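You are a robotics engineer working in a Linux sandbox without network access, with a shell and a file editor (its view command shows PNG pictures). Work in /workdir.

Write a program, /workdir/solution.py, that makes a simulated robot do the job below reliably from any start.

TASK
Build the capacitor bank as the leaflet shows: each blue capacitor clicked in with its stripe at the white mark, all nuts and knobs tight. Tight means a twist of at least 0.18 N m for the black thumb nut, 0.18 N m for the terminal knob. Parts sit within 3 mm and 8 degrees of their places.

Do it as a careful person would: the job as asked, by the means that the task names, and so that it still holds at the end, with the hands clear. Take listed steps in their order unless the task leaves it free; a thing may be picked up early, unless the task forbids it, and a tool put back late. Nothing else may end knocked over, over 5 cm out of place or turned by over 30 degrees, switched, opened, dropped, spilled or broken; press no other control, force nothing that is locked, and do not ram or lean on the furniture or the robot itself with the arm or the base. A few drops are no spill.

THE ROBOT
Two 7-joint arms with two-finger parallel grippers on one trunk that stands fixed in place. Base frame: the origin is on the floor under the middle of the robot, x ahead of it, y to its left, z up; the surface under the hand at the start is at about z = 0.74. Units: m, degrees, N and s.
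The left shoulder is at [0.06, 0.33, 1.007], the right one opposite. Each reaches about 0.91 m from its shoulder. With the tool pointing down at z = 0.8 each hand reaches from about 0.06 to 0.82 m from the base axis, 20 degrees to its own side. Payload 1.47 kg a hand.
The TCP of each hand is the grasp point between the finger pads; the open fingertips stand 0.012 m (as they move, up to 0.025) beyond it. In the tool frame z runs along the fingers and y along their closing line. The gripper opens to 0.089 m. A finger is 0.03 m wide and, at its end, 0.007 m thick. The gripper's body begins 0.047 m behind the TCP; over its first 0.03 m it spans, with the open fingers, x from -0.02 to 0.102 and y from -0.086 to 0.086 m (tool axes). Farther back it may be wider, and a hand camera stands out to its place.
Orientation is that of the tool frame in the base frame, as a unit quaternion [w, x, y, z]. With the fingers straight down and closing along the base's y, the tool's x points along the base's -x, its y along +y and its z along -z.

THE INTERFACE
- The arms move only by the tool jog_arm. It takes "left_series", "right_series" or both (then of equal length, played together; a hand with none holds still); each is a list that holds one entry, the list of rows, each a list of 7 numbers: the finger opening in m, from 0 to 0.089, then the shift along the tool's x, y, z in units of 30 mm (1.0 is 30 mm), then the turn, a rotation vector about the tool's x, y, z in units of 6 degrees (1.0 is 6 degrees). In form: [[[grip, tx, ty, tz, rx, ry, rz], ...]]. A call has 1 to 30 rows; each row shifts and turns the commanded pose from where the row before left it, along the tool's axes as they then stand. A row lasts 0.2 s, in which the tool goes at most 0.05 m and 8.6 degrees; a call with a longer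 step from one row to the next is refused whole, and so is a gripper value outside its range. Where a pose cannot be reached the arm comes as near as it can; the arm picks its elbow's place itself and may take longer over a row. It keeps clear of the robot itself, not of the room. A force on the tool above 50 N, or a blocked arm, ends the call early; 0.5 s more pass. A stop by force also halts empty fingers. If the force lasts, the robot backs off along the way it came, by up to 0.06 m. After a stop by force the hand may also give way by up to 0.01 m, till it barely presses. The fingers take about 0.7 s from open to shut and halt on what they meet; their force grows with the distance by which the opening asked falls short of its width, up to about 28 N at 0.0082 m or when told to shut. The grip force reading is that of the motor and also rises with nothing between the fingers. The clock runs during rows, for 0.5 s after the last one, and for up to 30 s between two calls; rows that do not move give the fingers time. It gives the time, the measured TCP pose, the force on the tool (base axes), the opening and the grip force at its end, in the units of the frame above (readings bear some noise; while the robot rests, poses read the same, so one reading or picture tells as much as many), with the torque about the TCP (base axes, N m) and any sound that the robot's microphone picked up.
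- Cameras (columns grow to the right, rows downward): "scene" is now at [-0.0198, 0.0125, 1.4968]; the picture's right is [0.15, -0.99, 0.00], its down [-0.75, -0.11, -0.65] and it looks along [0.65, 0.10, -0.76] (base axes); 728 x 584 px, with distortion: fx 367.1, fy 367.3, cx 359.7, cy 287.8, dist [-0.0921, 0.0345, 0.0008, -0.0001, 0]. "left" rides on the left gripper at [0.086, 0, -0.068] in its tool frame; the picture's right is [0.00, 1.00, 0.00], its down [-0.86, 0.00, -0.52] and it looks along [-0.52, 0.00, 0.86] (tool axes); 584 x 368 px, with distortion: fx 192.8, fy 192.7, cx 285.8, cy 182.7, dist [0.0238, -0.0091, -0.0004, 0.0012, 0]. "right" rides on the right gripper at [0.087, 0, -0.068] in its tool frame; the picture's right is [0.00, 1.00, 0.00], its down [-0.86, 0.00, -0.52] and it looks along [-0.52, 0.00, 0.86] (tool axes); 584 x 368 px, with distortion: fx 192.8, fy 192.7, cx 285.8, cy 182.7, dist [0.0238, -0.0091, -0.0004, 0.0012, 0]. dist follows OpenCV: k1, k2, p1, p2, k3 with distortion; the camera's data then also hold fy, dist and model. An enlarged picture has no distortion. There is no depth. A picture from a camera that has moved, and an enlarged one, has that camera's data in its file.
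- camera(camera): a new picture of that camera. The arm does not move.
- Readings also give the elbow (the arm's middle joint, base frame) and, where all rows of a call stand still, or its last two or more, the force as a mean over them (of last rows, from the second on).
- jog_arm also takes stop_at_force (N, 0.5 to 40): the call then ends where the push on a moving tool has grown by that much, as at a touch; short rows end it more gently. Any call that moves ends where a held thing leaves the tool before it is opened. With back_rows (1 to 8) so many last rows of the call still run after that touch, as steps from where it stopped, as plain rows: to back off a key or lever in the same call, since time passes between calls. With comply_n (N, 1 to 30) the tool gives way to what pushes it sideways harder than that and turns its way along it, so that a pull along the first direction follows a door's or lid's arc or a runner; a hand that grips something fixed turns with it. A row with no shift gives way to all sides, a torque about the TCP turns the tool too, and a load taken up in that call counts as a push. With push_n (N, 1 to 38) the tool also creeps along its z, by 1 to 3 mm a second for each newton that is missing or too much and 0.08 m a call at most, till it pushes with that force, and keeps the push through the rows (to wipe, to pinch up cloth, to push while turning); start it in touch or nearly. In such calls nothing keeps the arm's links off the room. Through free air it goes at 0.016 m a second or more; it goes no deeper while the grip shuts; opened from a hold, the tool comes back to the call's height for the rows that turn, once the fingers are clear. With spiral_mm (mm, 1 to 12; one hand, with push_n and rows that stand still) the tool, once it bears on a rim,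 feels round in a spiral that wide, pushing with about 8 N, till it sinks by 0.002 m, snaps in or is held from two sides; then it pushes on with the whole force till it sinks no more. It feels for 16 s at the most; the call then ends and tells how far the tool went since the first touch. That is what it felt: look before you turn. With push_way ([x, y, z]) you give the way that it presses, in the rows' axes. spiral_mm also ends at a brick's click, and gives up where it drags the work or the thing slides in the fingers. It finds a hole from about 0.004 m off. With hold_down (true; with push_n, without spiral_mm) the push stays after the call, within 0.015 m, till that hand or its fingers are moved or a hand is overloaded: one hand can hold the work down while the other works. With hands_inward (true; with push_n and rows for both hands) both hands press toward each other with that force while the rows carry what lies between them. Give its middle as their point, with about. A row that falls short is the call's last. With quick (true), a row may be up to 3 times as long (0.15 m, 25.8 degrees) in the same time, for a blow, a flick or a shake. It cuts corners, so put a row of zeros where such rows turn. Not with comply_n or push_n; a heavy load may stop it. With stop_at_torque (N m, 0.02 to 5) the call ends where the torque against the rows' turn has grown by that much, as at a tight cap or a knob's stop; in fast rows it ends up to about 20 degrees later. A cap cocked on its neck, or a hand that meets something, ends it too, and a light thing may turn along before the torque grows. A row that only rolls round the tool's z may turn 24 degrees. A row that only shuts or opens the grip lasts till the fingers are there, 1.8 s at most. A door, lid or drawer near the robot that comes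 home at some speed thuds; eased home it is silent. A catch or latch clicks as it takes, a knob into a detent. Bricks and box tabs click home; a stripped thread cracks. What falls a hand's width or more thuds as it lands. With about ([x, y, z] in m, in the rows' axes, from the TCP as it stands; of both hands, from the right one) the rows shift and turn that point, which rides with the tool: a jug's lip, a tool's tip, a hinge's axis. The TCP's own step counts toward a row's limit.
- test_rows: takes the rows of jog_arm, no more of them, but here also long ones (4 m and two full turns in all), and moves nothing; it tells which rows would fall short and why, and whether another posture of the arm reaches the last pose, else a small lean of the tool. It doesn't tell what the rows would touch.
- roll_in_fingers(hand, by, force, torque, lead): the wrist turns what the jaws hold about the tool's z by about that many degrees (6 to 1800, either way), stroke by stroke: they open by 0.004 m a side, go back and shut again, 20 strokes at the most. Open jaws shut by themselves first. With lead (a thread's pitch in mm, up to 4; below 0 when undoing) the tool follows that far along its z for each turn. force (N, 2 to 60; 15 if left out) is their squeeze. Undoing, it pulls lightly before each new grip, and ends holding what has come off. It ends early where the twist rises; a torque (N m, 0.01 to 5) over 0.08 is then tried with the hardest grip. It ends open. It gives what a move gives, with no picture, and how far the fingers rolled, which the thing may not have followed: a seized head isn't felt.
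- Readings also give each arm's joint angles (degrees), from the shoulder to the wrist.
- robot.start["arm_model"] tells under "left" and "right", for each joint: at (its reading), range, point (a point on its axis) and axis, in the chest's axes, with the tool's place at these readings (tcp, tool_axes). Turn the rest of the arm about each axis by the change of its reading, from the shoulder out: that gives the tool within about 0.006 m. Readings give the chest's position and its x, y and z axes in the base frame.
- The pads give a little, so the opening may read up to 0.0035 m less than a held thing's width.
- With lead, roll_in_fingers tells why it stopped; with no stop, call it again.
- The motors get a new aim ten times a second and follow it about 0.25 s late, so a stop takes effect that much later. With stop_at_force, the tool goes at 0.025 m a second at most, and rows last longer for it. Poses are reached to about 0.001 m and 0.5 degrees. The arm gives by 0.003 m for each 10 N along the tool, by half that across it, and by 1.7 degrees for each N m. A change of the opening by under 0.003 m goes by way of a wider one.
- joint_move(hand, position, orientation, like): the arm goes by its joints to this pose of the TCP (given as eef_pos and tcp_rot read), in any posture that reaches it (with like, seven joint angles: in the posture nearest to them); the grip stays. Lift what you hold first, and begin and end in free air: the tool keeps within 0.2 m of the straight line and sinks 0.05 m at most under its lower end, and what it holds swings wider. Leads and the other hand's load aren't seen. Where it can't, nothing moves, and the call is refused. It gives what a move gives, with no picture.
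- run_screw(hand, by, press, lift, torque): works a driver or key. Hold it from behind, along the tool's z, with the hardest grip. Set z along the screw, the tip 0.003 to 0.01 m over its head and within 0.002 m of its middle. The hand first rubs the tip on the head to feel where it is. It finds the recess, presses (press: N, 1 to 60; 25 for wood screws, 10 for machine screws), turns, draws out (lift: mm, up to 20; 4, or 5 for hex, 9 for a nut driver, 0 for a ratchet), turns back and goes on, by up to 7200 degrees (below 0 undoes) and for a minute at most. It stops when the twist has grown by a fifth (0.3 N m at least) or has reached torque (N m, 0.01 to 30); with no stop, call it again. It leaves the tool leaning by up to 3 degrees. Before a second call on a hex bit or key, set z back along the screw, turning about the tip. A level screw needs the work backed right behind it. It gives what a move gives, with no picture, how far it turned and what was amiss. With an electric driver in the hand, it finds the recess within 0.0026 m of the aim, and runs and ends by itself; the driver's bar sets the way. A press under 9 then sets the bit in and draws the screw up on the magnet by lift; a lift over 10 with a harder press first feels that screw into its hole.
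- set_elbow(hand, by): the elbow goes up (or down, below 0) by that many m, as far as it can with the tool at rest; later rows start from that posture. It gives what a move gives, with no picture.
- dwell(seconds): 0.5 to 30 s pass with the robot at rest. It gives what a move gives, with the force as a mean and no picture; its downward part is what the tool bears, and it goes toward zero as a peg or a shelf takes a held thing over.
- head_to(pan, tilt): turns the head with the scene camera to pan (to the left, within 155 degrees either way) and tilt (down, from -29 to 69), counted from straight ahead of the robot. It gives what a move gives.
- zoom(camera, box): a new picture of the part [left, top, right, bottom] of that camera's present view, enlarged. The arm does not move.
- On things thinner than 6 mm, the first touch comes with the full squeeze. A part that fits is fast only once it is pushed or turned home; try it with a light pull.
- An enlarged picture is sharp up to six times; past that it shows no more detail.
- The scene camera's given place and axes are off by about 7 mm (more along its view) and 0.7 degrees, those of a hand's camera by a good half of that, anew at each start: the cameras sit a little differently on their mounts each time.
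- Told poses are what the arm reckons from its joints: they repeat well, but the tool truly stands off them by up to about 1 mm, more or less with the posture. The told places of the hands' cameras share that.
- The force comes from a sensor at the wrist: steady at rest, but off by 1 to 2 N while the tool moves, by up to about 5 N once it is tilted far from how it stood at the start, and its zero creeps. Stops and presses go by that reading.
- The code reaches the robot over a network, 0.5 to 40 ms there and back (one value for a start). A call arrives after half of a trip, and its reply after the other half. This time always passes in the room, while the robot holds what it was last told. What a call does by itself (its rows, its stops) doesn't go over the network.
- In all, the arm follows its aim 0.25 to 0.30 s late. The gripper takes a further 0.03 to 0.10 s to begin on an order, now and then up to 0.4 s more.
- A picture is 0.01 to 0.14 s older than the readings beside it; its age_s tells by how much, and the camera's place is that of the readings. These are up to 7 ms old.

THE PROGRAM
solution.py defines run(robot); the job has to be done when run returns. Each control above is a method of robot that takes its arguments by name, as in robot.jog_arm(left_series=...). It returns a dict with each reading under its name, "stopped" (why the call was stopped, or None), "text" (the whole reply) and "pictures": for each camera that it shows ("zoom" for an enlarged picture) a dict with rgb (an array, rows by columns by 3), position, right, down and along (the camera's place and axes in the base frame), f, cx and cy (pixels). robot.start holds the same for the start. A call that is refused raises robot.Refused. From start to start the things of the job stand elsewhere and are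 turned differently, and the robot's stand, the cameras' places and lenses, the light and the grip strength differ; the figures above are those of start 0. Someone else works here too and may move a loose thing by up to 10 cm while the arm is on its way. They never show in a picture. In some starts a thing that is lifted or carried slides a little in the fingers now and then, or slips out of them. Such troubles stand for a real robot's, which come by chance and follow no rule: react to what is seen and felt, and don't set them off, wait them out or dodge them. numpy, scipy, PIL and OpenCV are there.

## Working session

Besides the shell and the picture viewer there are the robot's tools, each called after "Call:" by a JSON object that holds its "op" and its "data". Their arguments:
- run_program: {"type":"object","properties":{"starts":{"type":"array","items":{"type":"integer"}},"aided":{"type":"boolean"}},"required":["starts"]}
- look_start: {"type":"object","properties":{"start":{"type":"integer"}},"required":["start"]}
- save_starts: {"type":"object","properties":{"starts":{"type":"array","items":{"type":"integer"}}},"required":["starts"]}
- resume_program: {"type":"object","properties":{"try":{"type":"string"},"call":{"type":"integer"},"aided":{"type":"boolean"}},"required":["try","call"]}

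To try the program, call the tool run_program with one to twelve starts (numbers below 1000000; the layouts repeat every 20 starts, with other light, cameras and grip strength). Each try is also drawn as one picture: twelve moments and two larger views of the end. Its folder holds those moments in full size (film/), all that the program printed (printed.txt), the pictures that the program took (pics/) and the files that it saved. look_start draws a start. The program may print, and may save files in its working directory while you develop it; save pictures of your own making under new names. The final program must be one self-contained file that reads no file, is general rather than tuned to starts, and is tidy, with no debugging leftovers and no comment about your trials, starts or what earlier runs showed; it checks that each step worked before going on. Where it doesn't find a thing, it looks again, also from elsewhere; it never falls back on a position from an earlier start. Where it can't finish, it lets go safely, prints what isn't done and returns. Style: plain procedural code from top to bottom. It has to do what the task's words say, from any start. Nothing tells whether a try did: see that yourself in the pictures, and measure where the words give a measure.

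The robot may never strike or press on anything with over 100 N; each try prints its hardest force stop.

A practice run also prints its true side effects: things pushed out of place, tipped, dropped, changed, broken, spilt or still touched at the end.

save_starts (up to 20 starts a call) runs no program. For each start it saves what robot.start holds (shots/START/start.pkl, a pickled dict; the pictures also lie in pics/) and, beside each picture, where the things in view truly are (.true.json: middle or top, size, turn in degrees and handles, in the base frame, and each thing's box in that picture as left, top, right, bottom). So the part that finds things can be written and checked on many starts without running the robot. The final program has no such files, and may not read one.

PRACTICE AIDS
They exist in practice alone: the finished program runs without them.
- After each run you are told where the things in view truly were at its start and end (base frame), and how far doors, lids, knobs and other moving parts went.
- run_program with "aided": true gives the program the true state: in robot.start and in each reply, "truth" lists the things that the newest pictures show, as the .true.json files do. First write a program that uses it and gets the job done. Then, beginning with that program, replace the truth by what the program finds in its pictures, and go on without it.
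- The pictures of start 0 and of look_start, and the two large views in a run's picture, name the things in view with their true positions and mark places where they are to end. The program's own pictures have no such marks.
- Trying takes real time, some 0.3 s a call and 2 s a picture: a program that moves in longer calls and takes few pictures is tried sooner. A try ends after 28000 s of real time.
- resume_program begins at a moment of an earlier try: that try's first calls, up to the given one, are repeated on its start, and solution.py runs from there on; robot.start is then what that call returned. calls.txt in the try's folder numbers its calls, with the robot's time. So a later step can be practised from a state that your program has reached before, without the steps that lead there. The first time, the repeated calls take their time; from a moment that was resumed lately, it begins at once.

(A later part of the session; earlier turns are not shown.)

```bash
cd /workdir/dev; cat src/d_look.py; cat t_.py; cat off.py
```

```text
# ---------------------------------------------------------------- looking

LENS = {}


def camera_of(picture):
    axes = np.column_stack([picture[axis] for axis in ("right", "down", "along")])
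    return frame(axes, np.array(picture["position"]) * 1000 - BENCH)


def hand_view(hand):
    lens = LENS[hand]
    return {"pose": told(hand) @ lens["mount"] @ lens["fix"], "f": lens["f"], "centre": lens["centre"]}


def look(hand, points=None, margin=8):
    """A view from a hand's camera, enlarged about these points if any are given."""
    size, held = LENS[hand]["size"], ARMS[hand]["held"]
    middle, half = size / 2, size / 2
    if points is not None:
        pixels, depth = project(hand_view(hand), points)
        half = size * np.clip(((np.ptp(pixels, axis=0) / 2 + margin * LENS[hand]["f"] / depth.min()) / size).max(), 0.1, 0.5)
        middle = np.clip((pixels.min(0) + pixels.max(0)) / 2, half, size - half)
    picture = call("zoom", camera=hand, box=[int(value) for value in (*(middle - half), *(middle + half))])["pictures"]["zoom"]
    cover = [placed(told(hand), corners(solid)) for solid in hand_solids(opening(hand))[3:]]
    cover.append(placed(told(hand), corners(block(-22, 25, -86, 86, -62, -47, "black"))))
    if held:
        cover += hulls_of([{"kind": held["kind"], "pose": told(hand) @ held["grasp"]}])
    return new_view(picture["rgb"], camera_of(picture) @ LENS[hand]["fix"], picture["f"], (picture["cx"], picture["cy"]), cover)


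def scene_view():
    for hand in ARMS:
        park(hand)
    width, height = LENS["scene"]["size"]
    boxes = [[int(left * width), int(0.2 * height), int((left + 0.51) * width), int(0.71 * height)] for left in (0, 0.49)]
    tiles = [call("zoom", camera="scene", box=box)["pictures"]["zoom"] for box in boxes]
    rgb, focal, centre = mosaic(tiles)
    return new_view(rgb, camera_of(tiles[0]) @ LENS["scene"]["fix"], focal, centre)


def nearest_hand(point):
    return min(ARMS, key=lambda hand: norm(point[:2] - SHOULDER[hand][:2]) + 120 * ARMS[hand]["parked"])


def bearing(hand, point):
    return direction(point - SHOULDER[hand])


def go_and_face(hand, point, heading=None, distance=195):
    """Takes the hand to where its camera sees the point from that far, as near that heading as it can."""
    heading = heading_of(ARMS[hand]["aim"]) if heading is None else heading
    options = []
    for turn, tilt, off_axis in itertools.product(range(-180, 180, 20), (0, 20, 40, -20), (25, 5, -8)):
        sight = distance * np.array([-np.sin(np.radians(off_axis)), 0, np.cos(np.radians(off_axis))])
        tool = tool_pose(point, heading + turn, tilt) @ pose(*-(LENS[hand]["mount"][:3, 3] + sight))
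        options.append((abs(turn) + 1.2 * abs(tilt) + 25 - off_axis, raised(tool, max(0, OVER_ALL + 20 - tool[2, 3]))))
    heights = height_map(THINGS, 20)
    for _, tool in sorted(options, key=lambda option: option[0]):
        if reachable(hand, tool, 10) and headroom(tool, hand_points(89, 12), heights) > 12:
            return travel(hand, tool)
    raise Setback(f"the {hand} camera can't get to see that place")


def set_board(at):
    WORLD["board"]["pose"] = pose(*at[:2, 3], 0, direction(at[:2, 0]))
    for thing in THINGS:
        if "seat" in thing:
            thing["pose"] = WORLD["board"]["pose"] @ thing["seat"]


def board_seeds():
    return [pose(x, y) @ WORLD["board"]["pose"] for x, y in itertools.product(range(-100, 101, 50), repeat=2)]


def sight_board(view, search=True):
    """Measures the board anew, and tells whether this view showed it."""
    board = WORLD["board"]
    at, share, doubt = max((fit_edges("board", board["pose"], [view], height_map(THINGS), (4, 4, 0.7, 0.1, 0.1, 1.5), windows=windows)
                            for windows in ((2, 1, 0.6, 0.5), (5, 4, 3, 2, 1.4, 1, 0.6, 0.5))), key=lambda fit: fit[1])
    if share < 0.4 and search:
        proofs, before = [evidence(view, "board", loose())], board["pose"]
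        set_board(search_pose("board", board_seeds(), proofs, (25, 25, 0, 0, 0, 8), rounds=18)[0])
        if sight_board(view, False):
            return True
        set_board(before)
    if share < 0.4 or doubt[:2].max() > 1:
        return False
    set_board(at)
    return True


def calibrate():
    """Finds how the hand cameras sit on their mounts, from views of the board all round."""
    board, sightings = WORLD["board"], []
    for hand in ARMS:
        for turn, aside in ((-135, 95), (-45, -95), (45, 95), (135, -95)):
            heading = bearing(hand, board["pose"][:3, 3]) + turn
            go_and_face(hand, placed(pose(*board["pose"][:2, 3], 20, heading), [(0, aside, 0)])[0], heading, 235)
            view = look(hand)
            rough, _ = search_pose("board", [board["pose"]] * 4, [evidence(view, "board", [])], (15, 15, 0, 0, 0, 3))
            heights = height_map([{"kind": "board", "pose": rough}])
            at, share, _ = fit_edges("board", rough, [view], heights, (5, 5, 8, 1, 1, 2), windows=(5, 3, 2, 1, 0.6, 0.5))
            if share > 0.45:
                sightings.append((hand, view, at))
                set_board(at)
    if any(sum(seen == hand for seen, _, _ in sightings) < 2 for hand in ARMS):
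        raise Setback("a hand camera did not find the board")
    marks = EDGES["board"][::12, :3]

    def misses(values):
        fixes = dict(zip(ARMS, motion(values[3:].reshape(2, 6))))
        truly = placed(pose(values[0], values[1], 0, values[2]), marks)
        out = [(project(dict(view, pose=view["pose"] @ fixes[hand]), truly)[0] - project(view, placed(at, marks))[0]).ravel()
               for hand, view, at in sightings]
        return np.concatenate(out + [values[3:] / np.tile([5, 5, 5, 0.5, 0.5, 0.5], 2)])

    first = np.r_[board["pose"][:2, 3], direction(board["pose"][:2, 0]), np.zeros(12)]
    solved = least_squares(misses, first, loss="soft_l1")
    if np.percentile(abs(solved.fun), 90) > 1.5:
        raise Setback("the views of the board do not agree")
    set_board(pose(solved.x[0], solved.x[1], 0, solved.x[2]))
    for hand, fix in zip(ARMS, motion(solved.x[3:].reshape(2, 6))):
        LENS[hand]["fix"] = LENS[hand]["fix"] @ fix


def get_bearings():
    """Finds everything on the bench and sets the cameras right by the board."""
    for pan, tilt in ((0, 52), (0, 42), (20, 52), (-20, 52)):
        call("head_to", pan=pan, tilt=tilt)
        view = scene_view()
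        if find_bench(view):
            break
    else:
        raise Setback("the board is not in sight")
    seen, _, _ = fit_edges("board", WORLD["board"]["pose"], [view], height_map(THINGS), (5, 5, 8, 0.6, 0.6, 2), windows=(5, 3, 2, 2))
    calibrate()
    measured = WORLD["board"]["pose"]
    correction = inv(view["pose"]) @ measured @ inv(seen) @ view["pose"]
    if norm(correction[:3, 3]) < 40:
        LENS["scene"]["fix"] = LENS["scene"]["fix"] @ correction
    view = scene_view()
    find_bench(view)
    if norm((WORLD["board"]["pose"] - measured)[:2, 3]) < 10:
        set_board(measured)
    discover([view])
    recheck(view)
    if all_there():
        note_stickers(view)


def survey():
    """Looks over the whole bench for what has moved or is missing."""
    view, board = scene_view(), WORLD["board"]
    at, share = search_pose("board", board_seeds(), [evidence(view, "board", loose())], (25, 25, 0, 0, 0, 10), rounds=18)
    if share > 0.3 and norm((at - board["pose"])[:2, 3]) > 12:
        set_board(at)
    recheck(view)
    discover([view])


def all_there():
    return not any(missing(kind) for kind in STOCK)


def look_round(point, turns):
    """Looks for missing parts about this point, from one side after the other."""
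    hand, views = nearest_hand(point), []
    for turn in sorted(turns, key=lambda turn: abs(turn - wrap(heading_of(ARMS[hand]["aim"]) - bearing(hand, point)))):
        if not all_there() and room_to_edge(point) > 0:
            with contextlib.suppress(Setback):
                go_and_face(hand, point, bearing(hand, point) + turn, 215)
                views.append(look(hand))
                sight_board(views[-1], over_board(point, 60))
                recheck(views[-1], 280)
                discover(views, 280)


def search_bench(thorough):
    """Looks for missing parts: where one was lost, from the head, then all round the board and over the bench."""
    if "lost at" in WORLD:
        point = np.r_[WORLD.pop("lost at")[:2], 20]
        look_round(point, (-120, 0, 120) if over_board(point, 60) else (0,))
    if not all_there():
        survey()
    for point in placed(WORLD["board"]["pose"], [(-70, 0, 20), (70, 0, 20)]):
        look_round(point, (-135, -45, 45, 135))
    if thorough:
        for y, x in itertools.product(range(-500, 501, 200), (350, 550, 750)):
            look_round(np.array([x, y, 0.0]), (0,))


def measure_upright(hand, thing, view):
    """Measures a part that should stand upright on the mat, and tells whether it does."""
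    kind, others = thing["kind"], things_but(thing)
    proofs = [evidence(view, kind, others)]
    at, share = search_pose(kind, [thing["pose"]] * 3, proofs, (3, 3, 0, 0, 0, 60 if kind == "capacitor" else 4))
    if share < 0.5 or (kind in THREADED and search_pose(kind, [turned_about(kind, at, 180, 0)], proofs, (2, 2, 0, 0, 0, 0))[1] > share):
        return False
    at, share, _ = fit_edges(kind, at, [view], height_map(others), (3, 3, 0.01, 0.01, 0.01, 0.01 if kind in ROUND else 3),
                             windows=(2 + SIZE[kind] / 20, 3, 2, 1, 0.6, 0.6))
    thing["pose"] = pose(*at[:2, 3], 0, direction(at[:2, 0]))
    return share > 0.35 and (kind != "capacitor" or read_stripe(hand, thing, view))


def read_stripe(hand, thing, view):
    """Finds a capacitor's turn by the white sector on its top, from other sides too if the top glares."""
    for turn in (None, 0, 110, -110):
        if turn is not None:
            go_and_face(hand, middle_of(thing), bearing(hand, middle_of(thing)) + turn)
            view = look(hand, corners_of(thing))
        at = fit_edges("capacitor", thing["pose"], [view], height_map(things_but(thing)), (1, 1, 0.01, 0.01, 0.01, 0.01))[0]
        at, contrast = turned_to_stripe(view, at)
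        if contrast > 0.15:
            thing["pose"] = turned_to_cross(view, at)
            return True
    return False


def measure_anyhow(hand, thing, view):
    """Measures a part that may lie in any way and on anything, from three sides. Tells whether it is there."""
    kind, others, views = thing["kind"], things_but(thing), [view]
    for turn in (110, -110):
        point, axis = middle_of(thing), thing["pose"][:3, 2]
        start = wrap(direction(views[0]["pose"][:2, 3] - point[:2]) - bearing(hand, point))
        endwise = kind == "capacitor" and abs(axis[2]) < 0.5 and not over_board(point)
        go_and_face(hand, point, direction(turn * axis) + 15 if endwise else bearing(hand, point) + np.clip(wrap(start + turn), -150, 150))
        views.append(look(hand, corners_of(thing), 30))
        proofs = [evidence(view, kind, others) for view in views]
        at, _ = search_pose(kind, [thing["pose"]] * 4 + seeds_at(kind, point, False), proofs, (8, 8, 12, 15, 15, 15), False, 20)
        thing["pose"] = turned_about(kind, at, 180 * (at[:3, 2] @ axis < 0), 0)
    at, share = max((search_pose(kind, [turned_about(kind, at, flip, yaw) for yaw in range(0, 360, 45)], proofs, (2, 2, 2, 6, 6, 8), False, 18)
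                     for flip in (0, 180)), key=lambda fit: agreement(kind, fit[0][None], proofs)[0])
    if placed(at, CORNERS[kind])[:, 2].min() < 2.5:
        at, share = search_pose(kind, [at], proofs, (1, 1, 0, 3, 3, 3))
    if kind == "strap" and lean_of(at) > 90:
        at = turned_about(kind, at, 180, 0)
    if lean_of(at) < 15:
        fine, fitting, _ = fit_edges(kind, at, views, height_map(others), (2, 2, 2, 4, 4, 0.01 if kind in ROUND else 3))
        at = fine if fitting > 0.3 else at
    thing["pose"] = pose(*at[:2, 3], 0, direction(at[:2, 0])) if at[2, 3] < 2.5 and lean_of(at) < 4 else at
    if kind == "capacitor" and lean_of(at) < 15 and share > 0.3:
        read_stripe(hand, thing, views[-1])
    return share > 0.3


def inspect(hand, thing, heading=None):
    """Goes over a loose part and measures it. Tells whether it is still there."""
    go_and_face(hand, middle_of(thing), heading)
    view = look(hand)
    sight_board(view, False)
    if recheck(view, 280):
        discover([view], 280)
    if any(other is thing for other in THINGS):
        view = look(hand, corners_of(thing), 20)
        if lean_of(thing["pose"]) < 10 and on_mat(thing) and measure_upright(hand, thing, view) or measure_anyhow(hand, thing, view):
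            if thing["kind"] == "snubber" and lean_of(thing["pose"]) < 10:
                thing["pose"] = turned_to_label(view, thing["pose"])
            return True
        give_up(thing)
    return False


def measure_held(hand, least_slide):
    """Measures how the held part sits in the fingers, and tells whether it could. A smaller slide than the least counts as none."""
    held, tool = ARMS[hand]["held"], told(hand)
    kind, at = held["kind"], told(hand) @ held["grasp"]
    view = look(hand, np.vstack([placed(raised(at, slide), CORNERS[kind]) for slide in (0, -12)]), 3)
    view["open"][:] = 1
    doubt = np.array([1.5, 1, 3, 0.2, 1.5, 0.01 if kind in ROUND else 1.5])
    flat, best = np.zeros(GRID_SHAPE, np.int16), (None, 0, None)
    for pitch, slide in itertools.product((0, 5, -5), (0, 3, 6, 9, 12, 15, 18, -3, -6)):
        start = tool @ motion([0, 0, slide, 0, pitch, 0]) @ held["grasp"]
        best = max(best, fit_edges(kind, start, [view], flat, doubt, tool[:3, :3], (2, 1, 0.6, 0.6)), key=lambda fit: fit[1])
        if best[1] > 0.75 or (slide == -6 and best[1] > 0.5):
            break
    if best[1] < 0.35:
        return False
    found, middle = best[0], placed(best[0], [MIDDLE[kind]])[0]
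    slide, ray = (middle - placed(at, [MIDDLE[kind]])[0]) @ tool[:3, 2], middle - view["pose"][:3, 3]
    if abs(slide) < least_slide:
        found = pose(*-ray * slide / (ray @ tool[:3, 2])) @ found
    held["grasp"] = inv(tool) @ (turned_to_cross(view, found) if kind == "capacitor" else found)
    return True
from off import *
V=views('029_start6'); v=restore(V[9]); restore(V[10]); note_stickers(v); print([(s[0].round().tolist(), (faces(s)[0][:4]@s[0].mean(0).tolist().__add__([0.1]) < faces(s)[1][:4]).all()) for s in SOLIDS['stickers']])
v=restore(V[125]); WORLD['slipped']=True; n=len(THINGS); discover([v]); print([(t['kind'],show(t['pose'])) for t in THINGS[n:]])
restore(V[117-1]); k=[t for t in THINGS if t['kind']=='red knob'][0]; k['pose']=pose(730,-300,0,130)
t0=time.time(); p=direct_plan(k,STEPS[-2][1]); print(time.time()-t0); hand,g,rest=p
t0=time.time(); path=way_to(hand,k['pose']@g,WORLD['board']['pose']@rest@g,{'kind':'red knob','grasp':inv(g),'width':26},others=things_but(k)); print(time.time()-t0,hand,show(WORLD['board']['pose']))
print(' '.join(f"({a[0,3]:.0f},{a[1,3]:.0f},{a[2,3]:.0f}|{heading_of(a):.0f})" for a in path)); print(len(hand_points(40,4)),len(hand_points(40,12)))
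import sys,pickle,glob,cv2,numpy as np,time,types
sys.path.insert(0,'/workdir/dev')
from mont import mont
np.set_printoptions(precision=2,suppress=True,linewidth=200)
src=''.join(open(f).read() for f in sorted(glob.glob('/workdir/dev/src/*.py')))
open('/workdir/dev/main.py','w').write(src)
import main as M
from main import *
def cam_of(pic): return frame(np.column_stack([pic['right'],pic['down'],pic['along']]),np.array(pic['position'])*1e3-BENCH)
def view_of(pic,cover=()): return new_view(pic['rgb'],cam_of(pic),pic['f'],(pic['cx'],pic['cy']),cover)
PAL=np.array([(0,0,255),(255,0,0),(255,140,0),(255,255,0),(200,170,60),(120,0,160),(255,255,255),(0,0,0),(0,160,0),(0,90,90),(0,0,0)],float)
def classes(v):
    f=v['fits'][:-1].copy(); f[4]*=0.9; f[7]=0
    return np.clip(PAL[f.argmax(0)]*f.max(0)[...,None],0,255).astype(np.uint8)
def gainpic(p,m): 
    g=p['gain'][MATERIALS.index(m)]; return np.clip(np.dstack([-g,g,0*g])*255,0,255).astype(np.uint8)
def draw(v,things,im=None,col=(255,0,255)):
    im=np.clip(v['rgb'],0,255).astype(np.uint8).copy() if im is None else im
    for h in hulls_of(things):
        p,d=project(v,h)
        if d.min()>8: cv2.polylines(im,[cv2.convexHull((p*16).round().astype(np.int32))],True,col,1,cv2.LINE_AA,4)
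    return im
def draw_edges(v,kind,at,im=None,heights=None):
    im=np.clip(v['rgb'],0,255).astype(np.uint8).copy() if im is None else im
    E=EDGES[kind]; P=placed(at,E[:,:3]); O=E[:,3:6]@at[:3,:3].T
    ok=(((v['pose'][:3,3]-P)*O).sum(1)*E[:,9]>=0)&in_sight(v,P,height_map([]) if heights is None else heights)
    for u in project(v,P[ok])[0]: cv2.circle(im,(int(u[0]*16),int(u[1]*16)),20,(255,0,255),-1,cv2.LINE_AA,4)
    if ok.any():
        p,t,a=find_edges(v,E[ok],at,0.5); u,d=project(v,placed(at,p))
        for q,m,z in zip(u,((t-u)*a).sum(1),d):
            if abs(m)<2*max(.15*v['f']/z,.45): cv2.circle(im,(int(q[0]*16),int(q[1]*16)),20,(0,255,0),-1,cv2.LINE_AA,4)
    return im
def show(T): return f"({T[0,3]:.1f},{T[1,3]:.1f},{T[2,3]:.1f}) yaw {direction(T[:2,0]):.1f} lean {lean_of(T):.1f}"
def log(r): return pickle.load(open(glob.glob(f'/workdir/runs/{r}/log.pkl')[0],'rb'))
def views(r): return pickle.load(open(glob.glob(f'/workdir/runs/{r}*/views.pkl')[0],'rb'))
def restore(e):
    THINGS[:]=pickle.loads(pickle.dumps(e['things'])); LENS.update(e['lens'])
    for h in ARMS: ARMS[h]=pickle.loads(pickle.dumps(e['arms'][h]))
    if THINGS: WORLD['board']=THINGS[0]; WORLD['outline']=e['outline']; WORLD['goal']=THINGS[0]['pose']
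    return new_view(cv2.imdecode(e['jpg'],1),*e['args'])
FITS=[]
def verbose():
    f,s,ag=M.fit_edges,M.search_pose,M.agreement
    def g(k,st,vs,*a,**kw):
        r=f(k,st,vs,*a,**kw); print('  fit',k,show(st),'->',show(r[0]),f'{r[1]:.2f}'); FITS.append((k,r[0],vs,a[0],r[1])); return r
    def h(k,st,ps,*a,**kw):
        r=s(k,st,ps,*a,**kw); print('  search',k,show(r[0]),f'{r[1]:.2f}',ag(k,r[0][None],ps)[0]*1e3); return r
    M.fit_edges,M.search_pose=g,h
def replay(V,i):
    """restores picture i (1-based); look() then returns the following pictures in turn"""
    v=restore(V[i-1]); st={'i':i-1}
    def look(*a):
        e=V[st['i']]; st['e']=e; st['i']+=1; return new_view(cv2.imdecode(e['jpg'],1),*e['args'])
    st['e']=V[i-1]; M.look=look; M.told=lambda h:st['e']['told'][h]; M.go_and_face=lambda *a,**k:None
    return v
def central(v,kind=None): return min([t for t in THINGS if t['kind'] in STOCK and kind in (None,t['kind'])],key=lambda t:norm(project(v,[middle_of(t)])[0][0]-(292,184)))
def fitpics(): return [draw_edges(v,k,at,None,h) for k,at,vs,h,s in FITS for v in vs]

WORLD.update(slipped=False,whim=0,heard=[],readings={h+'_joint angles':[0]*7 for h in ARMS})
```

```bash
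cd /workdir/dev; sed -n 1,330p src/e_work.py
```

```text
# ---------------------------------------------------------------- planning grasps

STEPS = ([("capacitor", pose(x, y, 14)) for x, y in CUPS] + [("strap", pose(0, 27, 64))]
         + [("nut", pose(x, 27, 74)) for x in (-92, 92)]
         + [("red bar", pose(-43, -67, 34, 180)), ("blue bar", pose(43, -67, 34)), ("snubber", pose(0, -67, 15)),
            ("red knob", pose(-43, -67, 39)), ("blue knob", pose(43, -67, 39))])

# How each kind is put in. The fingers take it this far along its x, with their tips this far above
# its underside, at this width. Its underside can first touch at "entry" and goes down to "rest".
BAR = {"along": 55, "tips": 1.6, "width": 21, "entry": 48.2, "rest": 34, "slack": 1.6, "force": 5}
KNOB = {"along": 0, "tips": 7.5, "width": 26, "entry": 48.2, "rest": 45, "slack": 1.8, "force": 4, "seated tips": 12.5}
FITTING = {
    "capacitor": {"along": 0, "tips": 12, "width": 35, "entry": 24, "rest": 14, "force": 17, "seated tips": 50},
    "strap": {"along": 0, "tips": 2, "width": 40, "entry": 82.5, "rest": 64, "slack": 2.5, "force": 5},
    "nut": {"along": 0, "tips": 2, "width": 26, "entry": 82.5, "rest": 79.8, "slack": 1.4, "force": 4, "seated tips": 3},
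    "snubber": {"along": 0, "tips": 10, "width": 26, "entry": 25.2, "rest": 15, "slack": 2.5, "force": 5},
    "red bar": BAR, "blue bar": BAR, "red knob": KNOB, "blue knob": KNOB,
}
TORQUE = 0.3


def patch(xs, ys, zs):
    return np.array(list(itertools.product(xs, ys, zs)), float)


# Other ways to hold a part: the axis to close along, the width, the points that the pads may bear
# on, how many of them they must, and the points that the fingers have to miss.
NOTHING = np.zeros((0, 3))
BAR_PINCHES = [(1, 21, np.vstack([patch(range(36, 70, 3), [0], [2]), patch([68], [0], range(5, 22, 3))]), 6, NOTHING),
               (0, 4.5, patch([67.7], range(-8, 9, 4), range(10, 33, 4)), 8, patch([67.7], range(-11, 12, 2), [0, 5])),
               (2, 4, patch(range(4, 50, 5), range(-8, 9, 4), [2]), 10, patch([65, 70], range(-11, 12, 2), [2]))]
KNOB_PINCHES = [(1, 26, patch([0], [0], np.arange(10, 22, 1.5)), 4, NOTHING)]
PINCHES = {
    "capacitor": [(1, 35, patch([0], [0], range(3, 48, 3)), 4, NOTHING)],
    "strap": [(1, 40, patch(range(-12, 13, 6), [0], (3, 5, 7)), 10, NOTHING)],
    "nut": [(1, 26, patch([0], [0], np.arange(6, 14.1, 1)), 5, NOTHING)],
    "snubber": [(1, 26, patch(range(-12, 13, 6), [0], range(5, 32, 5)), 8, NOTHING),
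                (0, 46, patch([0], range(-10, 11, 2), [*range(3, 21, 2), 27, 29, 31]), 5, patch([0], range(-9, 10, 2), [23.5])),
                (2, 34, patch(range(-12, 13, 6), range(-10, 11, 4), [17]), 8, NOTHING)],
    "red bar": BAR_PINCHES, "blue bar": BAR_PINCHES, "red knob": KNOB_PINCHES, "blue knob": KNOB_PINCHES,
}


def fitting_grip(kind, spin, tips="tips"):
    """The tool's pose on an upright part that is to be put in."""
    fitting = FITTING[kind]
    return tool_pose((fitting["along"], 0, fitting[tips] + tip_reach(fitting["width"])), spin)


def fitting_options(kind, seat):
    """The grips, the part's poses at rest that go with them, and their costs."""
    spins = range(0, 360, 20) if kind in THREADED else (0, 180, 12, -12, 168, -168, 24, -24) if kind in ROUND else (0, 180)
    turns = range(0, 360, 30) if kind in THREADED else (0, 180) if kind == "strap" else (0,)
    rest = raised(seat, FITTING[kind]["rest"] - seat[2, 3])
    pairs = list(itertools.product(spins, turns))
    costs = [3 * abs((spin + 90) % 180 - 90) * (kind == "capacitor") + 60 * ("bar" in kind and spin == 0) for spin, _ in pairs]
    return (np.array([fitting_grip(kind, spin) for spin, _ in pairs]),
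            np.array([rest @ pose(yaw=turn) for _, turn in pairs]), np.array(costs))


def untried(pick):
    """Whether no pick like this one has failed."""
    return not any(norm(step[:3]) < 12 and norm(step[3:]) < 18 for step in (step_of(inv(other) @ pick) for other in FAILED_PICKS))


def direct_plan(thing, seat):
    """The hand, the grip and the rest on the board with which a part goes straight in, or None."""
    kind, width = thing["kind"], FITTING[thing["kind"]]["width"]
    if lean_of(thing["pose"]) > 8:
        return None
    grips, rests, costs = fitting_options(kind, seat)
    picks, places, options = thing["pose"] @ grips, WORLD["board"]["pose"] @ rests @ grips, []
    for hand in ARMS:
        turns = wrist_of(hand, picks)[1], wrist_of(hand, places)[1]
        total = costs + 0.5 * abs(turns[0] - turns[1]) + 0.3 * abs(turns[1]) + 0.1 * abs(turns[0]) + 25 * ARMS[hand]["parked"]
        total += RANDOM.random(len(total)) * WORLD["whim"]
        options += [(total[k], hand, k) for k in np.flatnonzero(reachable(hand, picks, 80) & reachable(hand, places, 50))]
    near, wide = height_map(things_but(thing), 1), height_map(things_but(thing), 3 if on_mat(thing) else 1)
    for _, hand, k in sorted(options):
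        if (headroom(picks[k], hand_points(width + (14 if on_mat(thing) else 8), 4), wide) > 0.5
                and headroom(places[k], hand_points(width + 8, 4), near) > 0.5 and untried(picks[k])):
            if way_to(hand, picks[k], places[k], {"kind": kind, "grasp": inv(grips[k]), "width": width}, others=things_but(thing)):
                return hand, grips[k], rests[k]
    return None


@functools.cache
def pinch_grips(kind, number):
    """All sound tool poses of a pinch, in the part's frame, with their costs."""
    axis, width, bearing_points, least, forbidden = PINCHES[kind][number]
    axes = np.eye(3)[:, [(axis + 2) % 3, axis, (axis + 1) % 3]]
    tip = tip_reach(width)
    turns = [motion([0, 0, 0, 0, angle, 0]) @ pose(yaw=flip) for angle in range(0, 360, 10) for flip in (0, 180)]
    shifts = [pose(x, 0, depth - tip) for x in range(-21, 22, 3) for depth in (*np.arange(-14, 15, 2), 18, 22, 27, 33)]
    grips = (frame(axes, bearing_points.mean(0)) @ np.array(turns)[:, None] @ np.array(shifts)).reshape(-1, 4, 4)
    on, off, whole = (placed(inv(grips), points) for points in (bearing_points, forbidden, SKIN[kind][::3, :3]))
    touching = (abs(on[..., 0]) < 13.5) & (on[..., 2] < tip - 1) & (on[..., 2] > tip - 37)
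    good = ((touching.sum(1) >= least) & (whole[..., 2].min(1) > -42)
            & ~((abs(off[..., 0]) < 17) & (off[..., 2] < tip + 2)).any(1))
    depth = np.where(touching, np.minimum(tip - on[..., 2], 15 - abs(on[..., 0])), 0).max(1)
    costs = 90 * least / np.clip(touching.sum(1), 1, 3 * least) + 4 * np.maximum(9 - depth, 0) + 0.5 * abs(on[..., 0].mean(1))
    return grips[good], costs[good]


def tilt_cost(tilts):
    return np.where((tilts > -36) & (tilts < 64), np.where(tilts < 0, -0.8, 0.5) * tilts, np.inf)


def shifting_options(thing):
    """Ways to take a part as it lies and to set it down as near upright as may be, the best first.

    Each is the hand, the width, the grip in the part's frame, and the tool's height, tilt and roll at setting down.
    """
    kind, at, options = thing["kind"], thing["pose"], []
    level = direction(at[2, :2]) if lean_of(at) > 1 else 0
    spins = [pose(yaw=level + turn) for turn in range(0, 180, 15)] if kind in ROUND else [np.eye(4)]
    flank, another_go = (1, 0, 0) if kind in ROUND else (0, 1, 0), 20 if over_board(middle_of(thing), 30) else 250
    rests = [((0, 0, 1), 0), (flank, another_go), (np.negative(flank), another_go), ((0, 0, -1), 2 * another_go)]
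    for (number, (axis, width, *_)), spin in itertools.product(enumerate(PINCHES[kind]), spins):
        slant = abs(np.degrees(np.arcsin(np.clip((at @ spin)[2, axis], -1, 1))))
        if slant > 32:
            continue
        grips, costs = pinch_grips(kind, number)
        rim = np.vstack([corners(solid) for solid in hand_solids(width + 4)])
        picks = at @ spin @ grips
        costs = costs + 2 * slant + tilt_cost(np.degrees(np.arctan2(picks[:, 2, 0], -picks[:, 2, 2])))
        keep = np.isfinite(costs) & (picks[:, 2, :3] @ rim.T + picks[:, 2, 3:] > 0.8).all(1)
        grips, costs, picks = grips[keep], costs[keep], picks[keep]
        for (side, rank), lean in itertools.product(rests, (0, 15, -15)):
            if side[axis] or (side[2] < 0 and "bar" in kind):
                continue
            up = Rotation.from_rotvec(lean * np.eye(3)[axis], degrees=True).apply(side)
            ups = up @ grips[:, :3, :3]
            tilts = np.degrees(np.arctan2(ups[:, 0], -ups[:, 2]))
            heights = grips[:, :3, 3] @ up - (CORNERS[kind] @ up).min()
            for hand in ARMS:
                total = costs + rank + 2 * abs(lean) + tilt_cost(tilts) + 0.15 * abs(wrist_of(hand, picks)[1]) + 40 * ARMS[hand]["parked"]
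                total += RANDOM.random(len(total)) * WORLD["whim"]
                good = np.isfinite(total) & ((ups @ rim.T).min(1) + heights > 1.5) & reachable(hand, picks, 85)
                options += [(total[k], hand, width, spin @ grips[k], heights[k], tilts[k], 0) for k in np.flatnonzero(good)]
    return [option[1:] for option in sorted(options, key=lambda option: option[0])]


def plucking_options(thing):
    """Ways to take a part by any two opposite sides and to set it down as it hangs, the best first.

    One that already lies free on the mat is set down aslant, to tip it onto another side.
    """
    kind, options = thing["kind"], []
    roll = 42 * (lean_of(thing["pose"]) > 20 and on_mat(thing))
    points = np.vstack([SKIN[kind][::1 + len(SKIN[kind]) // 400, :3], CORNERS[kind]])
    span = int(SIZE[kind] / 4)
    shifts = np.array([(x, depth) for x in range(-4 * span, 4 * span + 1, 3) for depth in range(-2 * span, 2 * span + 6, 2)])
    for heading, tilt in itertools.product(range(0, 360, 10), (0, 20, 40, 60, -20)):
        tool, up = tool_pose(middle_of(thing), heading, tilt), tool_pose((0, 0, 0), 0, tilt, roll)[2, :3]
        x, y, z = placed(inv(tool) @ thing["pose"], points).T
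        beyond = np.maximum(abs(x - shifts[:, :1]) - 15, z - shifts[:, 1:])
        high, low, inner_high, inner_low = (np.where(beyond < rim, side * y, -1e3) for rim in (2.5, -2.5) for side in (1, -1))
        widths = high.max(1) + low.max(1)
        bearings = [(side >= side.max(1)[:, None] - 0.6) for side in (inner_high, inner_low)]
        one, other = (bearing @ np.c_[x, z] / bearing.sum(1)[:, None] for bearing in bearings)
        skew = norm(one - other, axis=1) / np.maximum(widths, 8)
        good = ((widths > 3) & (widths < 70) & (widths - inner_high.max(1) - inner_low.max(1) < 1.5)
                & (skew < 0.6) & (shifts[:, 1] - z.min() < 60))
        for k in np.flatnonzero(good):
            pick = tool @ pose(shifts[k, 0], (high[k].max() - low[k].max()) / 2, shifts[k, 1] - tip_reach(widths[k]))
            grip = inv(thing["pose"]) @ pick
            bearing_height = -(placed(inv(grip), CORNERS[kind]) @ up).min()
            fall = max(2 - (hand_points(round(widths[k]) + 16, 12) @ up).min() - bearing_height, 0)
            cost = (100 * skew[k] + 1.5 * norm(one[k] + other[k]) + 0.5 * abs(tilt) + 3 * fall
                    + 4 * max(beyond[k, bearings[0][k]].min() + 8, 0))
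            options += [(cost + 40 * ARMS[hand]["parked"] + RANDOM.random() * WORLD["whim"], hand, widths[k], grip,
                         bearing_height + fall, tilt, roll) for hand in ARMS if reachable(hand, pick, 70)]
    return [option[1:] for option in sorted(options, key=lambda option: option[0])]


def settled(at):
    """A part that is set down nearly upright rocks onto its underside."""
    return pose(*at[:2, 3], 0, direction(at[:2, 0])) if lean_of(at) < 20 else at


def free_places(hand, held, stance, start, seat, reserved):
    """Tool poses, as high and as tilted as the stance, that set the held part down on free mat, from where it is best taken on."""
    kind, heights = held["kind"], height_map(THINGS + reserved, 6)
    room = cv2.distanceTransform((heights == 0).astype(np.uint8), cv2.DIST_L2, 3)
    spots = [(x, y) for x in range(200, 760, 25) for y in range(-600, 601, 25) if room_to_edge((x, y)) > 45 + 0.4 * SIZE[kind]]
    tools = (np.array([pose(*spot) for spot in spots])[:, None]
             @ np.array([pose(yaw=heading) @ stance for heading in range(0, 360, 20)])).reshape(-1, 4, 4)
    tools = tools[reachable(hand, tools, 85, 10)]
    parts = tools @ held["grasp"]
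    footprints = placed(parts, CORNERS[kind][::1 + 3 * (kind in ROUND)])
    gaps = np.minimum(height_at(room, footprints).min(1), height_at(room, parts[:, :3, 3]))
    beyond, turns = wrist_of(hand, tools)
    costs = (norm(tools[:, :2, 3] - start[:2, 3], axis=1) + 0.5 * abs(turns - wrist_of(hand, start)[1])
             + abs(turns) * (180 - lean_of(stance)) / 40 + 4 * np.maximum(55 - gaps, 0)
             + 3 * np.maximum(110 - np.array([room_to_edge(part[:2, 3]) for part in parts]), 0))
    if lean_of(parts[0]) > 20:
        costs += 3 * np.maximum(beyond + 130, 0) + 3 * np.maximum(110 - gaps, 0) + 1.5 * abs(turns)
    elif seat is not None:
        grips, rests, _ = fitting_options(kind, seat)
        places, onward = WORLD["goal"] @ rests @ grips, np.zeros(len(tools), bool)
        for taker in ARMS:
            for grip in np.unique(grips[reachable(taker, places, 50)], axis=0)[::1 + 3 * (kind in THREADED)]:
                onward |= reachable(taker, parts @ grip, 80, 15)
        costs += 600 * ~onward + 0.5 * norm(parts[:, :2, 3] - places[0, :2, 3], axis=1)
    for k in np.argsort(costs + 1e4 * (gaps < 10))[:300]:
        if (gaps[k] >= 10 and headroom(tools[k], hand_points(round(held["width"]) + 16, 6), heights) > 0
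                and not height_at(heights, placed(parts[k], SKIN[kind][:, :3])).any()
                and min(map(room_to_edge, footprints[k])) > 30):
            yield tools[k]


# ---------------------------------------------------------------- handling parts

def poised(thing, pick, width):
    """The pose just over a part from which the fingers go down to the pick in their own planes."""
    up = np.array([0, 0, 1]) - pick[2, 1] * pick[:3, 1]
    lift = corners_of(thing)[:, 2].max() + 6 - placed(pick, hand_points(round(width), 12))[:, 2].min()
    return pose(*up / up[2] * lift) @ pick


def reach_for(hand, thing, pick, width, spare):
    """Comes down over a part, with the fingers opened by spare beyond its width."""
    above = poised(thing, pick, width)
    travel(hand, above, width + spare)
    if on_mat(thing):
        glide(hand, [above])
    glide(hand, [above, pick], stop_at_force=5)
    if told(hand)[2, 3] > pick[2, 3] + 2.5:
        FAILED_PICKS.append(pick)
        raise Setback(f"a finger met something by the {thing['kind']}")


def take(hand, thing, grip, width, spare):
    arm = ARMS[hand]
    reach_for(hand, thing, thing["pose"] @ grip, width, spare)
    glide(hand, [arm["aim"]], 0)
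    if not 0.5 * width < opening(hand) < width + 5:
        glide(hand, [arm["aim"]], max(width, opening(hand)) + spare)
        give_up(thing)
        FAILED_PICKS.append(arm["aim"])
        WORLD["lost at"] = middle_of(thing)
        raise Setback(f"the fingers did not get the {thing['kind']}")
    grasp = inv(told(hand)) @ thing["pose"]
    grasp[1] = inv(grip)[1]
    forget(thing)
    arm["held"] = {"kind": thing["kind"], "grasp": motion(step_of(grasp)), "width": width}


def let_go(hand, spare):
    arm = ARMS[hand]
    held, arm["held"] = arm["held"], None
    THINGS.append({"kind": held["kind"], "pose": told(hand) @ held["grasp"]})
    if spare:
        glide(hand, [arm["aim"]], held["width"] + spare)
    return THINGS[-1]


def lower(hand, goal, force):
    """Lowers the held part till it bears with that force. After a touch the hand gives way, so it has to press on."""
    glide(hand, [goal], pace=3, stop_at_force=force)
    for _ in range(3):
        if clicked():
            return
        glide(hand, [ARMS[hand]["aim"]] * 8, push_n=force)
        if WORLD["readings"][hand + "_force"][2] > 0.5 * force:
            return


def set_down(hand, place):
    travel(hand, place)
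    lower(hand, place, 3)
    thing = let_go(hand, 16)
    thing["pose"] = settled(thing["pose"])
    thing["pose"] = raised(thing["pose"], -corners_of(thing)[:, 2].min())
    rise(hand)


def put_back(hand):
    """Sets down what the hand still holds, on the nearest free mat, or else where it is."""
    arm, held = ARMS[hand], ARMS[hand]["held"]
    for skipped in (0, 5, 25, None):
        tool = arm["aim"]
        down = raised(tool, -placed(tool @ held["grasp"], CORNERS[held["kind"]])[:, 2].min())
        with contextlib.suppress(Setback):
            if skipped is None:
                lower(hand, down, 3)
                let_go(hand, 8)
            else:
                for place in itertools.islice(free_places(hand, held, pose(*-tool[:2, 3]) @ down, tool, None, []), skipped, skipped + 10):
                    if way_to(hand, tool, place, held):
                        return set_down(hand, place)
        if not arm["held"]:
            return


def shift(thing, seat, reserved=()):
    """Moves a measured part to free mat and turns it upright, or as near as one grip allows."""
    others, options = things_but(thing), functools.cache(lambda planner: planner(thing))
    for planner, spare, margin in ((shifting_options, 16, 3), (shifting_options, 9, 1), (plucking_options, 12, 2),
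                                   (plucking_options, 8, 1), (shifting_options, 5, 0), (plucking_options, 5, 0)):
        heights, tried = height_map(others, margin), 0
        for hand, width, grip, height, *leans in options(planner):
            pick, points = thing["pose"] @ grip, hand_points(round(width + spare), 4)
            if headroom(pick, points, heights) < 0.5 or headroom(poised(thing, pick, width), points, heights) < 0.5 or not untried(pick):
                continue
            held = {"kind": thing["kind"], "grasp": inv(grip), "width": width}
            forget(thing)
            stance = tool_pose((0, 0, height), 0, *leans)
            places = list(itertools.islice(free_places(hand, held, stance, pick, seat, list(reserved)), 40))
            onward = (place for place in places if not reserved and direct_plan(dict(held, pose=settled(place @ held["grasp"])), seat))
            places = [place for place in [*itertools.islice(onward, 2), *places[:3]] if way_to(hand, pick, place, held)]
            THINGS.append(thing)
            for place in places[:3]:
                if arm_agrees(hand, [raised(pick, 60), pick, raised(place, 60), place]):
                    take(hand, thing, grip, width, spare)
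                    return set_down(hand, place)
            tried += 1
            if tried > 25:
                break
    give_up(thing)
    raise Setback(f"no grip frees the {thing['kind']}")


def underside(hand):
    return (told(hand) @ ARMS[hand]["held"]["grasp"])[2, 3]
```

```bash
cd /workdir/dev; sed -n 330,640p src/e_work.py
```

```text
def clicked():
    return WORLD["heard"][-1:] == ["snap"]


def is_in(hand):
    kind = ARMS[hand]["held"]["kind"]
    return clicked() if kind == "capacitor" else underside(hand) < FITTING[kind]["rest"] + FITTING[kind]["slack"]


def put_in(hand, rest):
    """Carries the held part to its rest on the board and lowers it there. It stays in the fingers."""
    arm, held = ARMS[hand], ARMS[hand]["held"]
    kind, fitting = held["kind"], FITTING[held["kind"]]
    travel(hand, WORLD["board"]["pose"] @ rest @ inv(held["grasp"]))
    for attempt in range(4):
        if not measure_held(hand, 0 if attempt == 2 else 2):
            glide(hand, [arm["aim"]])
            raise Setback(f"the {kind} sits badly in the fingers")
        if not sight_board(look(hand)):
            raise Setback("the board is not where it was")
        goal = WORLD["board"]["pose"] @ rest @ inv(held["grasp"])
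        if lean_of(goal) < 168 or norm((goal - arm["aim"])[:2, 3]) > 15:
            raise Setback(f"the {kind} or the board has shifted too far")
        entry = raised(goal, fitting["entry"] - fitting["rest"] + 3)
        if arm["aim"][2, 3] > entry[2, 3] + 25:
            glide(hand, [raised(goal, arm["aim"][2, 3] - goal[2, 3])])
        lower(hand, home_in(hand, entry) @ goal, fitting["force"])
        if not is_in(hand):
            measure_held(hand, 2)
        if attempt and not is_in(hand):
            glide(hand, [arm["aim"]] * 3, push_n=max(fitting["force"], 8), spiral_mm=3)
        if is_in(hand):
            return
        glide(hand, [raised(arm["aim"], fitting["entry"] + 8 - underside(hand))])
        if kind == "capacitor":
            WORLD["heard"].clear()
    raise Setback(f"the {kind} does not go in")


def measure_seated(hand, thing):
    """The part's step from its seat, as the hand's camera sees it now, or None if it isn't there."""
    kind, expected = thing["kind"], WORLD["board"]["pose"] @ thing["seat"]
    view = look(hand, np.vstack([placed(raised(expected, lift), CORNERS[kind]) for lift in (0, 6)]))
    heights = height_map([other for other in things_but(thing) if corners_of(other)[:, 2].min() > expected[2, 3]])
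    doubt = (1, 1, 3, 1, 1, 0.01) if kind in ROUND else (1.5, 1.5, 2, 2, 2, 2)
    at, share, _ = max((fit_edges(kind, raised(expected, lift), [view], heights, doubt, windows=(3, 2, 1, 0.6, 0.6))
                        for lift in (0, 3, 6)), key=lambda fit: fit[1])
    if kind == "capacitor":
        turned, contrast = turned_to_stripe(view, at)
        at = turned_to_cross(view, turned if contrast > 0.15 else at)
    return step_of(inv(expected) @ at) if share > 0.35 else None


def check_seated(hand, thing, heading=None):
    """Looks at a part on the board and returns its step from its seat. One that isn't there has to be looked for."""
    for turn in (0, 90, -90):
        go_and_face(hand, middle_of(thing), (heading_of(ARMS[hand]["aim"]) if heading is None else heading) + turn, 175)
        step = measure_seated(hand, thing) if sight_board(look(hand)) else None
        if step is not None and norm(step[:2]) < 2.5 and step[2] < 3 + 6 * (thing["kind"] in THREADED) and norm(step[3:]) < 6:
            return step
    forget(thing)
    WORLD["lost at"], WORLD["slipped"] = middle_of(thing), True
    raise Setback(f"the {thing['kind']} does not sit right")


def screw_down(hand, thing):
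    """Rolls the nut or knob between the fingers down its stud until it is tight."""
    arm, kind = ARMS[hand], thing["kind"]
    for _ in range(5):
        stopped = call("roll_in_fingers", hand=hand, by=1800, lead=1, torque=TORQUE)["stopped"]
        arm["aim"], arm["exact"], arm["grip"] = told(hand), False, opening(hand)
        step = None if stopped else measure_seated(hand, thing)
        if step is None:
            break
        home_in(hand, pose(*(thing["pose"] @ motion(step))[:3, 3]) @ fitting_grip(kind, heading_of(arm["aim"]), "seated tips"))
    rise(hand)
    thing["done"] = check_seated(hand, thing)[2] < 3 and bool(stopped)


def go_back_to(thing):
    """Checks a seated part that is in doubt. Screws a nut or knob on till it is tight, and presses a capacitor home."""
    kind, at = thing["kind"], pose(*thing["pose"][:3, 3])
    grips = [fitting_grip(kind, heading, "seated tips") for heading in range(0, 360, 20) if kind in ROUND]
    heights, width = height_map(things_but(thing), 1), (FITTING[kind]["width"] + 10) * (kind in THREADED)
    options = [(abs(wrist_of(hand, at @ grip)[1]) + 50 * ARMS[hand]["parked"] + 200 * (not untried(at @ grip)), hand, grip)
               for hand in ARMS for grip in grips if reachable(hand, at @ grip, 50) and headroom(at @ grip, hand_points(width, 4), heights) > 0]
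    if not options:
        check_seated(nearest_hand(middle_of(thing)), thing)
        thing["done"] = kind not in THREADED
        return
    _, hand, grip = min(options, key=lambda option: option[0])
    step = check_seated(hand, thing, heading_of(grip))
    pick = pose(*(thing["pose"] @ motion(step))[:3, 3]) @ grip
    if kind in THREADED:
        reach_for(hand, thing, pick, width - 10, 10)
        return screw_down(hand, thing)
    travel(hand, raised(pick, 6), 0)
    lower(hand, pick, FITTING[kind]["force"])
    rise(hand)
    thing["done"] = True


def fit_part(thing, plan, seat):
    """Takes a measured part, puts it in, and checks that it sits."""
    (hand, grip, rest), kind = plan, thing["kind"]
    take(hand, thing, grip, FITTING[kind]["width"], 14 if on_mat(thing) else 8)
    put_in(hand, rest)
    thing = let_go(hand, None if kind in THREADED else 8)
    thing["seat"] = raised(rest, seat[2, 3] - rest[2, 3])
    set_board(WORLD["board"]["pose"])
    if kind in THREADED:
        return screw_down(hand, thing)
    rise(hand)
    check_seated(hand, thing)
    thing["done"] = True


# ---------------------------------------------------------------- bringing the board within reach

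def open_steps():
    taken = [(thing["kind"], thing["seat"][:3, 3]) for thing in THINGS if thing.get("done")]
    return [(kind, seat) for kind, seat in STEPS if not any(kind == other and norm(seat[:3, 3] - at) < 1 for other, at in taken)]


def in_the_way(start, goal):
    """The loose parts that the board would meet on sliding from start to goal."""
    rim = corners(SOLIDS["board"][0])
    swept = cv2.convexHull(np.vstack([placed(start, rim), placed(goal, rim)])[:, :2].astype(np.float32))
    if norm((goal - start)[:2, 3]) < 1:
        return []
    return [thing for thing in loose() if any(cv2.pointPolygonTest(swept, (float(x), float(y)), True) > -7
                                              for x, y, _ in placed(thing["pose"], SKIN[thing["kind"]][::4, :3]))]


def board_goal(spare):
    """The place for the board from which every open step can be done, for the least extra work."""
    now = WORLD["board"]["pose"]
    shifts = sorted(itertools.product(range(-180, 41, 10), range(-140, 141, 10)), key=norm)
    goals = np.array([pose(*shift) for shift in shifts]) @ now
    costs = norm(shifts, axis=1) + 2 * np.maximum(norm(shifts, axis=1) - 45, 0) + 20 * np.any(shifts, axis=1)
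    leaflet = height_map([thing for thing in THINGS if thing["kind"] == "leaflet"], 8)
    sweep = np.array([[135 * np.cos(a), 135 * np.sin(a), -47] for a in np.arange(0, 6.28, 0.15)])
    for kind, seat in open_steps():
        grips, rests, _ = fitting_options(kind, seat)
        count = 12 if kind in THREADED else 4 if kind != "capacitor" else 2
        places = goals[:, None] @ (rests @ grips)[:count]
        takers = {hand: reachable(hand, places, 50, spare).any(1) for hand in ARMS}
        direct = [takers[hand] for hand in ARMS for thing in loose(kind)
                  if norm(middle_of(thing)[:2] - SHOULDER[hand][:2]) < 685 or hand == nearest_hand(middle_of(thing))]
        costs += np.where(np.any(list(takers.values()), axis=0), 70 * ~np.any(direct, axis=0), np.inf)
        if kind in THREADED:
            costs[headroom(goals @ seat @ fitting_grip(kind, 0, "seated tips"), sweep, leaflet) < 0] = np.inf
    rims = placed(goals, corners(SOLIDS["board"][0])[:4])
    costs[height_at(leaflet, rims).any(1) & np.any(shifts, axis=1)] = np.inf
    best = np.inf, now
    for k in np.argsort(costs):
        if costs[k] < best[0] and min(map(room_to_edge, rims[k])) > 15:
            best = min(best, (costs[k] + 70 * len(in_the_way(now, goals[k])), goals[k]), key=lambda option: option[0])
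    return best[1]


def slide_board(goal):
    """Slides the board over the mat by an empty cup and its mark."""
    now, filled = WORLD["board"]["pose"], [tuple(thing["seat"][:2, 3]) for thing in THINGS if "seat" in thing]
    grips = [tool_pose((x, y - 2.3, 16 + tip_reach(47.6)), spin) for x, y in CUPS if (x, y) not in filled for spin in (0, 180)]
    heights = height_map(things_but(WORLD["board"]), 2)
    options = [(3 * abs(grip[0, 3]) + abs(grip[1, 3]) + 0.1 * abs(wrist_of(hand, now @ grip)[1]), hand, grip)
               for hand in ARMS for grip in grips if reachable(hand, np.array([now, goal]) @ grip, 80).all()
               and headroom(np.array([now, goal]) @ grip, hand_points(58, 4), heights).min() > 0]
    if not options:
        raise Setback("the board is out of reach")
    _, hand, grip = min(options, key=lambda option: option[0])
    travel(hand, now @ grip, 58)
    if not sight_board(look(hand)):
        raise Setback("the board is not where it was")
    pick = WORLD["board"]["pose"] @ grip
    offset = home_in(hand, raised(pick, 12))
    if not glide(hand, [offset @ pick], stop_at_force=5):
        glide(hand, [ARMS[hand]["aim"]], 0)
        if abs(opening(hand) - 47) < 4:
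            glide(hand, [offset @ goal @ grip], stop_at_force=18)
            set_board(told(hand) @ inv(grip))
    glide(hand, [ARMS[hand]["aim"]], 56)
    rise(hand)
    if not sight_board(look(hand)):
        raise Setback("the board is not where it was slid")


def place_board():
    """Slides the board to where the hands can work on it, if it isn't there; parts in its way are moved first."""
    if np.allclose(board_goal(2), WORLD["board"]["pose"]):
        WORLD["goal"] = WORLD["board"]["pose"]
        return
    goal = WORLD["goal"] = board_goal(10)
    for _ in range(8):
        now = WORLD["board"]["pose"]
        blocking = in_the_way(now, goal)
        if not blocking:
            return slide_board(goal)
        if inspect(nearest_hand(middle_of(blocking[0])), blocking[0]) and any(thing is blocking[0] for thing in in_the_way(now, goal)):
            seat = next(seat for kind, seat in open_steps() if kind == blocking[0]["kind"])
            shift(blocking[0], seat, [{"kind": "board", "pose": at} for at in (goal, (now + goal) / 2)])
        if not all_there():
            raise Setback("a part has moved")
    raise Setback("the board's way is not free")


# ---------------------------------------------------------------- the job

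def next_step():
    """The first open step. The cups are filled from the far side, so that nothing is carried over the capacitors."""
    steps = open_steps()
    if steps[0][0] != "capacitor" or not loose("capacitor"):
        return steps[0]
    source = inv(WORLD["board"]["pose"]) @ np.r_[np.median([middle_of(thing) for thing in loose("capacitor")], axis=0), 1]
    return max((step for step in steps if step[0] == "capacitor"), key=lambda step: norm(step[1][:, 3] - source))


def work_on(kind, seat):
    """Does one piece of work towards a step: clears the board, sees to a doubtful part, or finds, moves or puts in the step's own."""
    strays = [thing for thing in loose() if over_board(middle_of(thing))]
    doubtful = [thing for thing in THINGS if "seat" in thing and not thing.get("done")]
    if doubtful and not strays:
        return go_back_to(doubtful[0])
    if not strays and not loose(kind):
        return search_bench(True)
    choice = sorted(strays or loose(kind), key=lambda thing: norm(middle_of(thing) - (WORLD["board"]["pose"] @ seat)[:3, 3]))
    thing = next((thing for thing in choice if not strays and direct_plan(thing, seat)), choice[0])
    if thing["kind"] != kind:
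        seat = next(seat for other, seat in open_steps() if other == thing["kind"])
    plan = direct_plan(thing, seat)
    hand, heading = (plan[0], heading_of(thing["pose"] @ plan[1])) if plan else (nearest_hand(middle_of(thing)), None)
    if not inspect(hand, thing, heading) or not all_there() and not WORLD["searched"]:
        return
    plan = direct_plan(thing, seat) if thing["kind"] == kind and not doubtful and len(strays) < 2 else None
    if plan:
        fit_part(thing, plan, seat)
    else:
        shift(thing, seat)


def free_hands():
    for hand, arm in ARMS.items():
        if arm["held"]:
            put_back(hand)
        rise(hand)


def build():
    rounds, left = 0, len(STEPS)
    while open_steps():
        rounds, left = (0 if len(open_steps()) < left else rounds + 1), min(left, len(open_steps()))
        if rounds > 20:
            return
        if rounds % 10 == 0:
            FAILED_PICKS.clear()
        WORLD["whim"] = 15 * max(rounds - 2, 0)
        try:
            free_hands()
            if "pop" in WORLD["heard"]:
                for thing in THINGS:
                    thing["done"] = thing.get("done") and thing["kind"] != "capacitor"
            WORLD["heard"].clear()
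            if rounds % 5 == 4:
                survey()
            if not all_there() and not WORLD["searched"]:
                search_bench(False)
            WORLD["searched"] = not all_there()
            if WORLD.get("goal") is None or norm((WORLD["goal"] - WORLD["board"]["pose"])[:2, 3]) > 8:
                place_board()
            work_on(*next_step())
        except (Setback, WORLD["robot"].Refused) as setback:
            print(f"Setback: {setback}")
            WORLD["searched"] = False


def run(robot):
    WORLD.update(robot=robot, readings=dict(robot.start), heard=[], searched=False, slipped=False)
    for name, picture in robot.start["pictures"].items():
        LENS[name] = {"fix": np.eye(4), "f": picture["f"], "centre": np.array([picture["cx"], picture["cy"]]),
                      "size": np.array(picture["rgb"].shape[1::-1])}
    for hand, arm in ARMS.items():
        arm["aim"] = told(hand)
        LENS[hand]["mount"] = inv(told(hand)) @ camera_of(robot.start["pictures"][hand])
    for _ in range(3):
        try:
            get_bearings()
        except (Setback, robot.Refused) as setback:
            print(f"Setback: {setback}")
        else:
            build()
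            break
    with contextlib.suppress(Setback, robot.Refused):
        free_hands()
        for hand in ARMS:
            park(hand)
    undone = [kind for kind, _ in open_steps()]
    print("Not done: " + ", ".join(undone) if undone else "The capacitor bank is built.")
```

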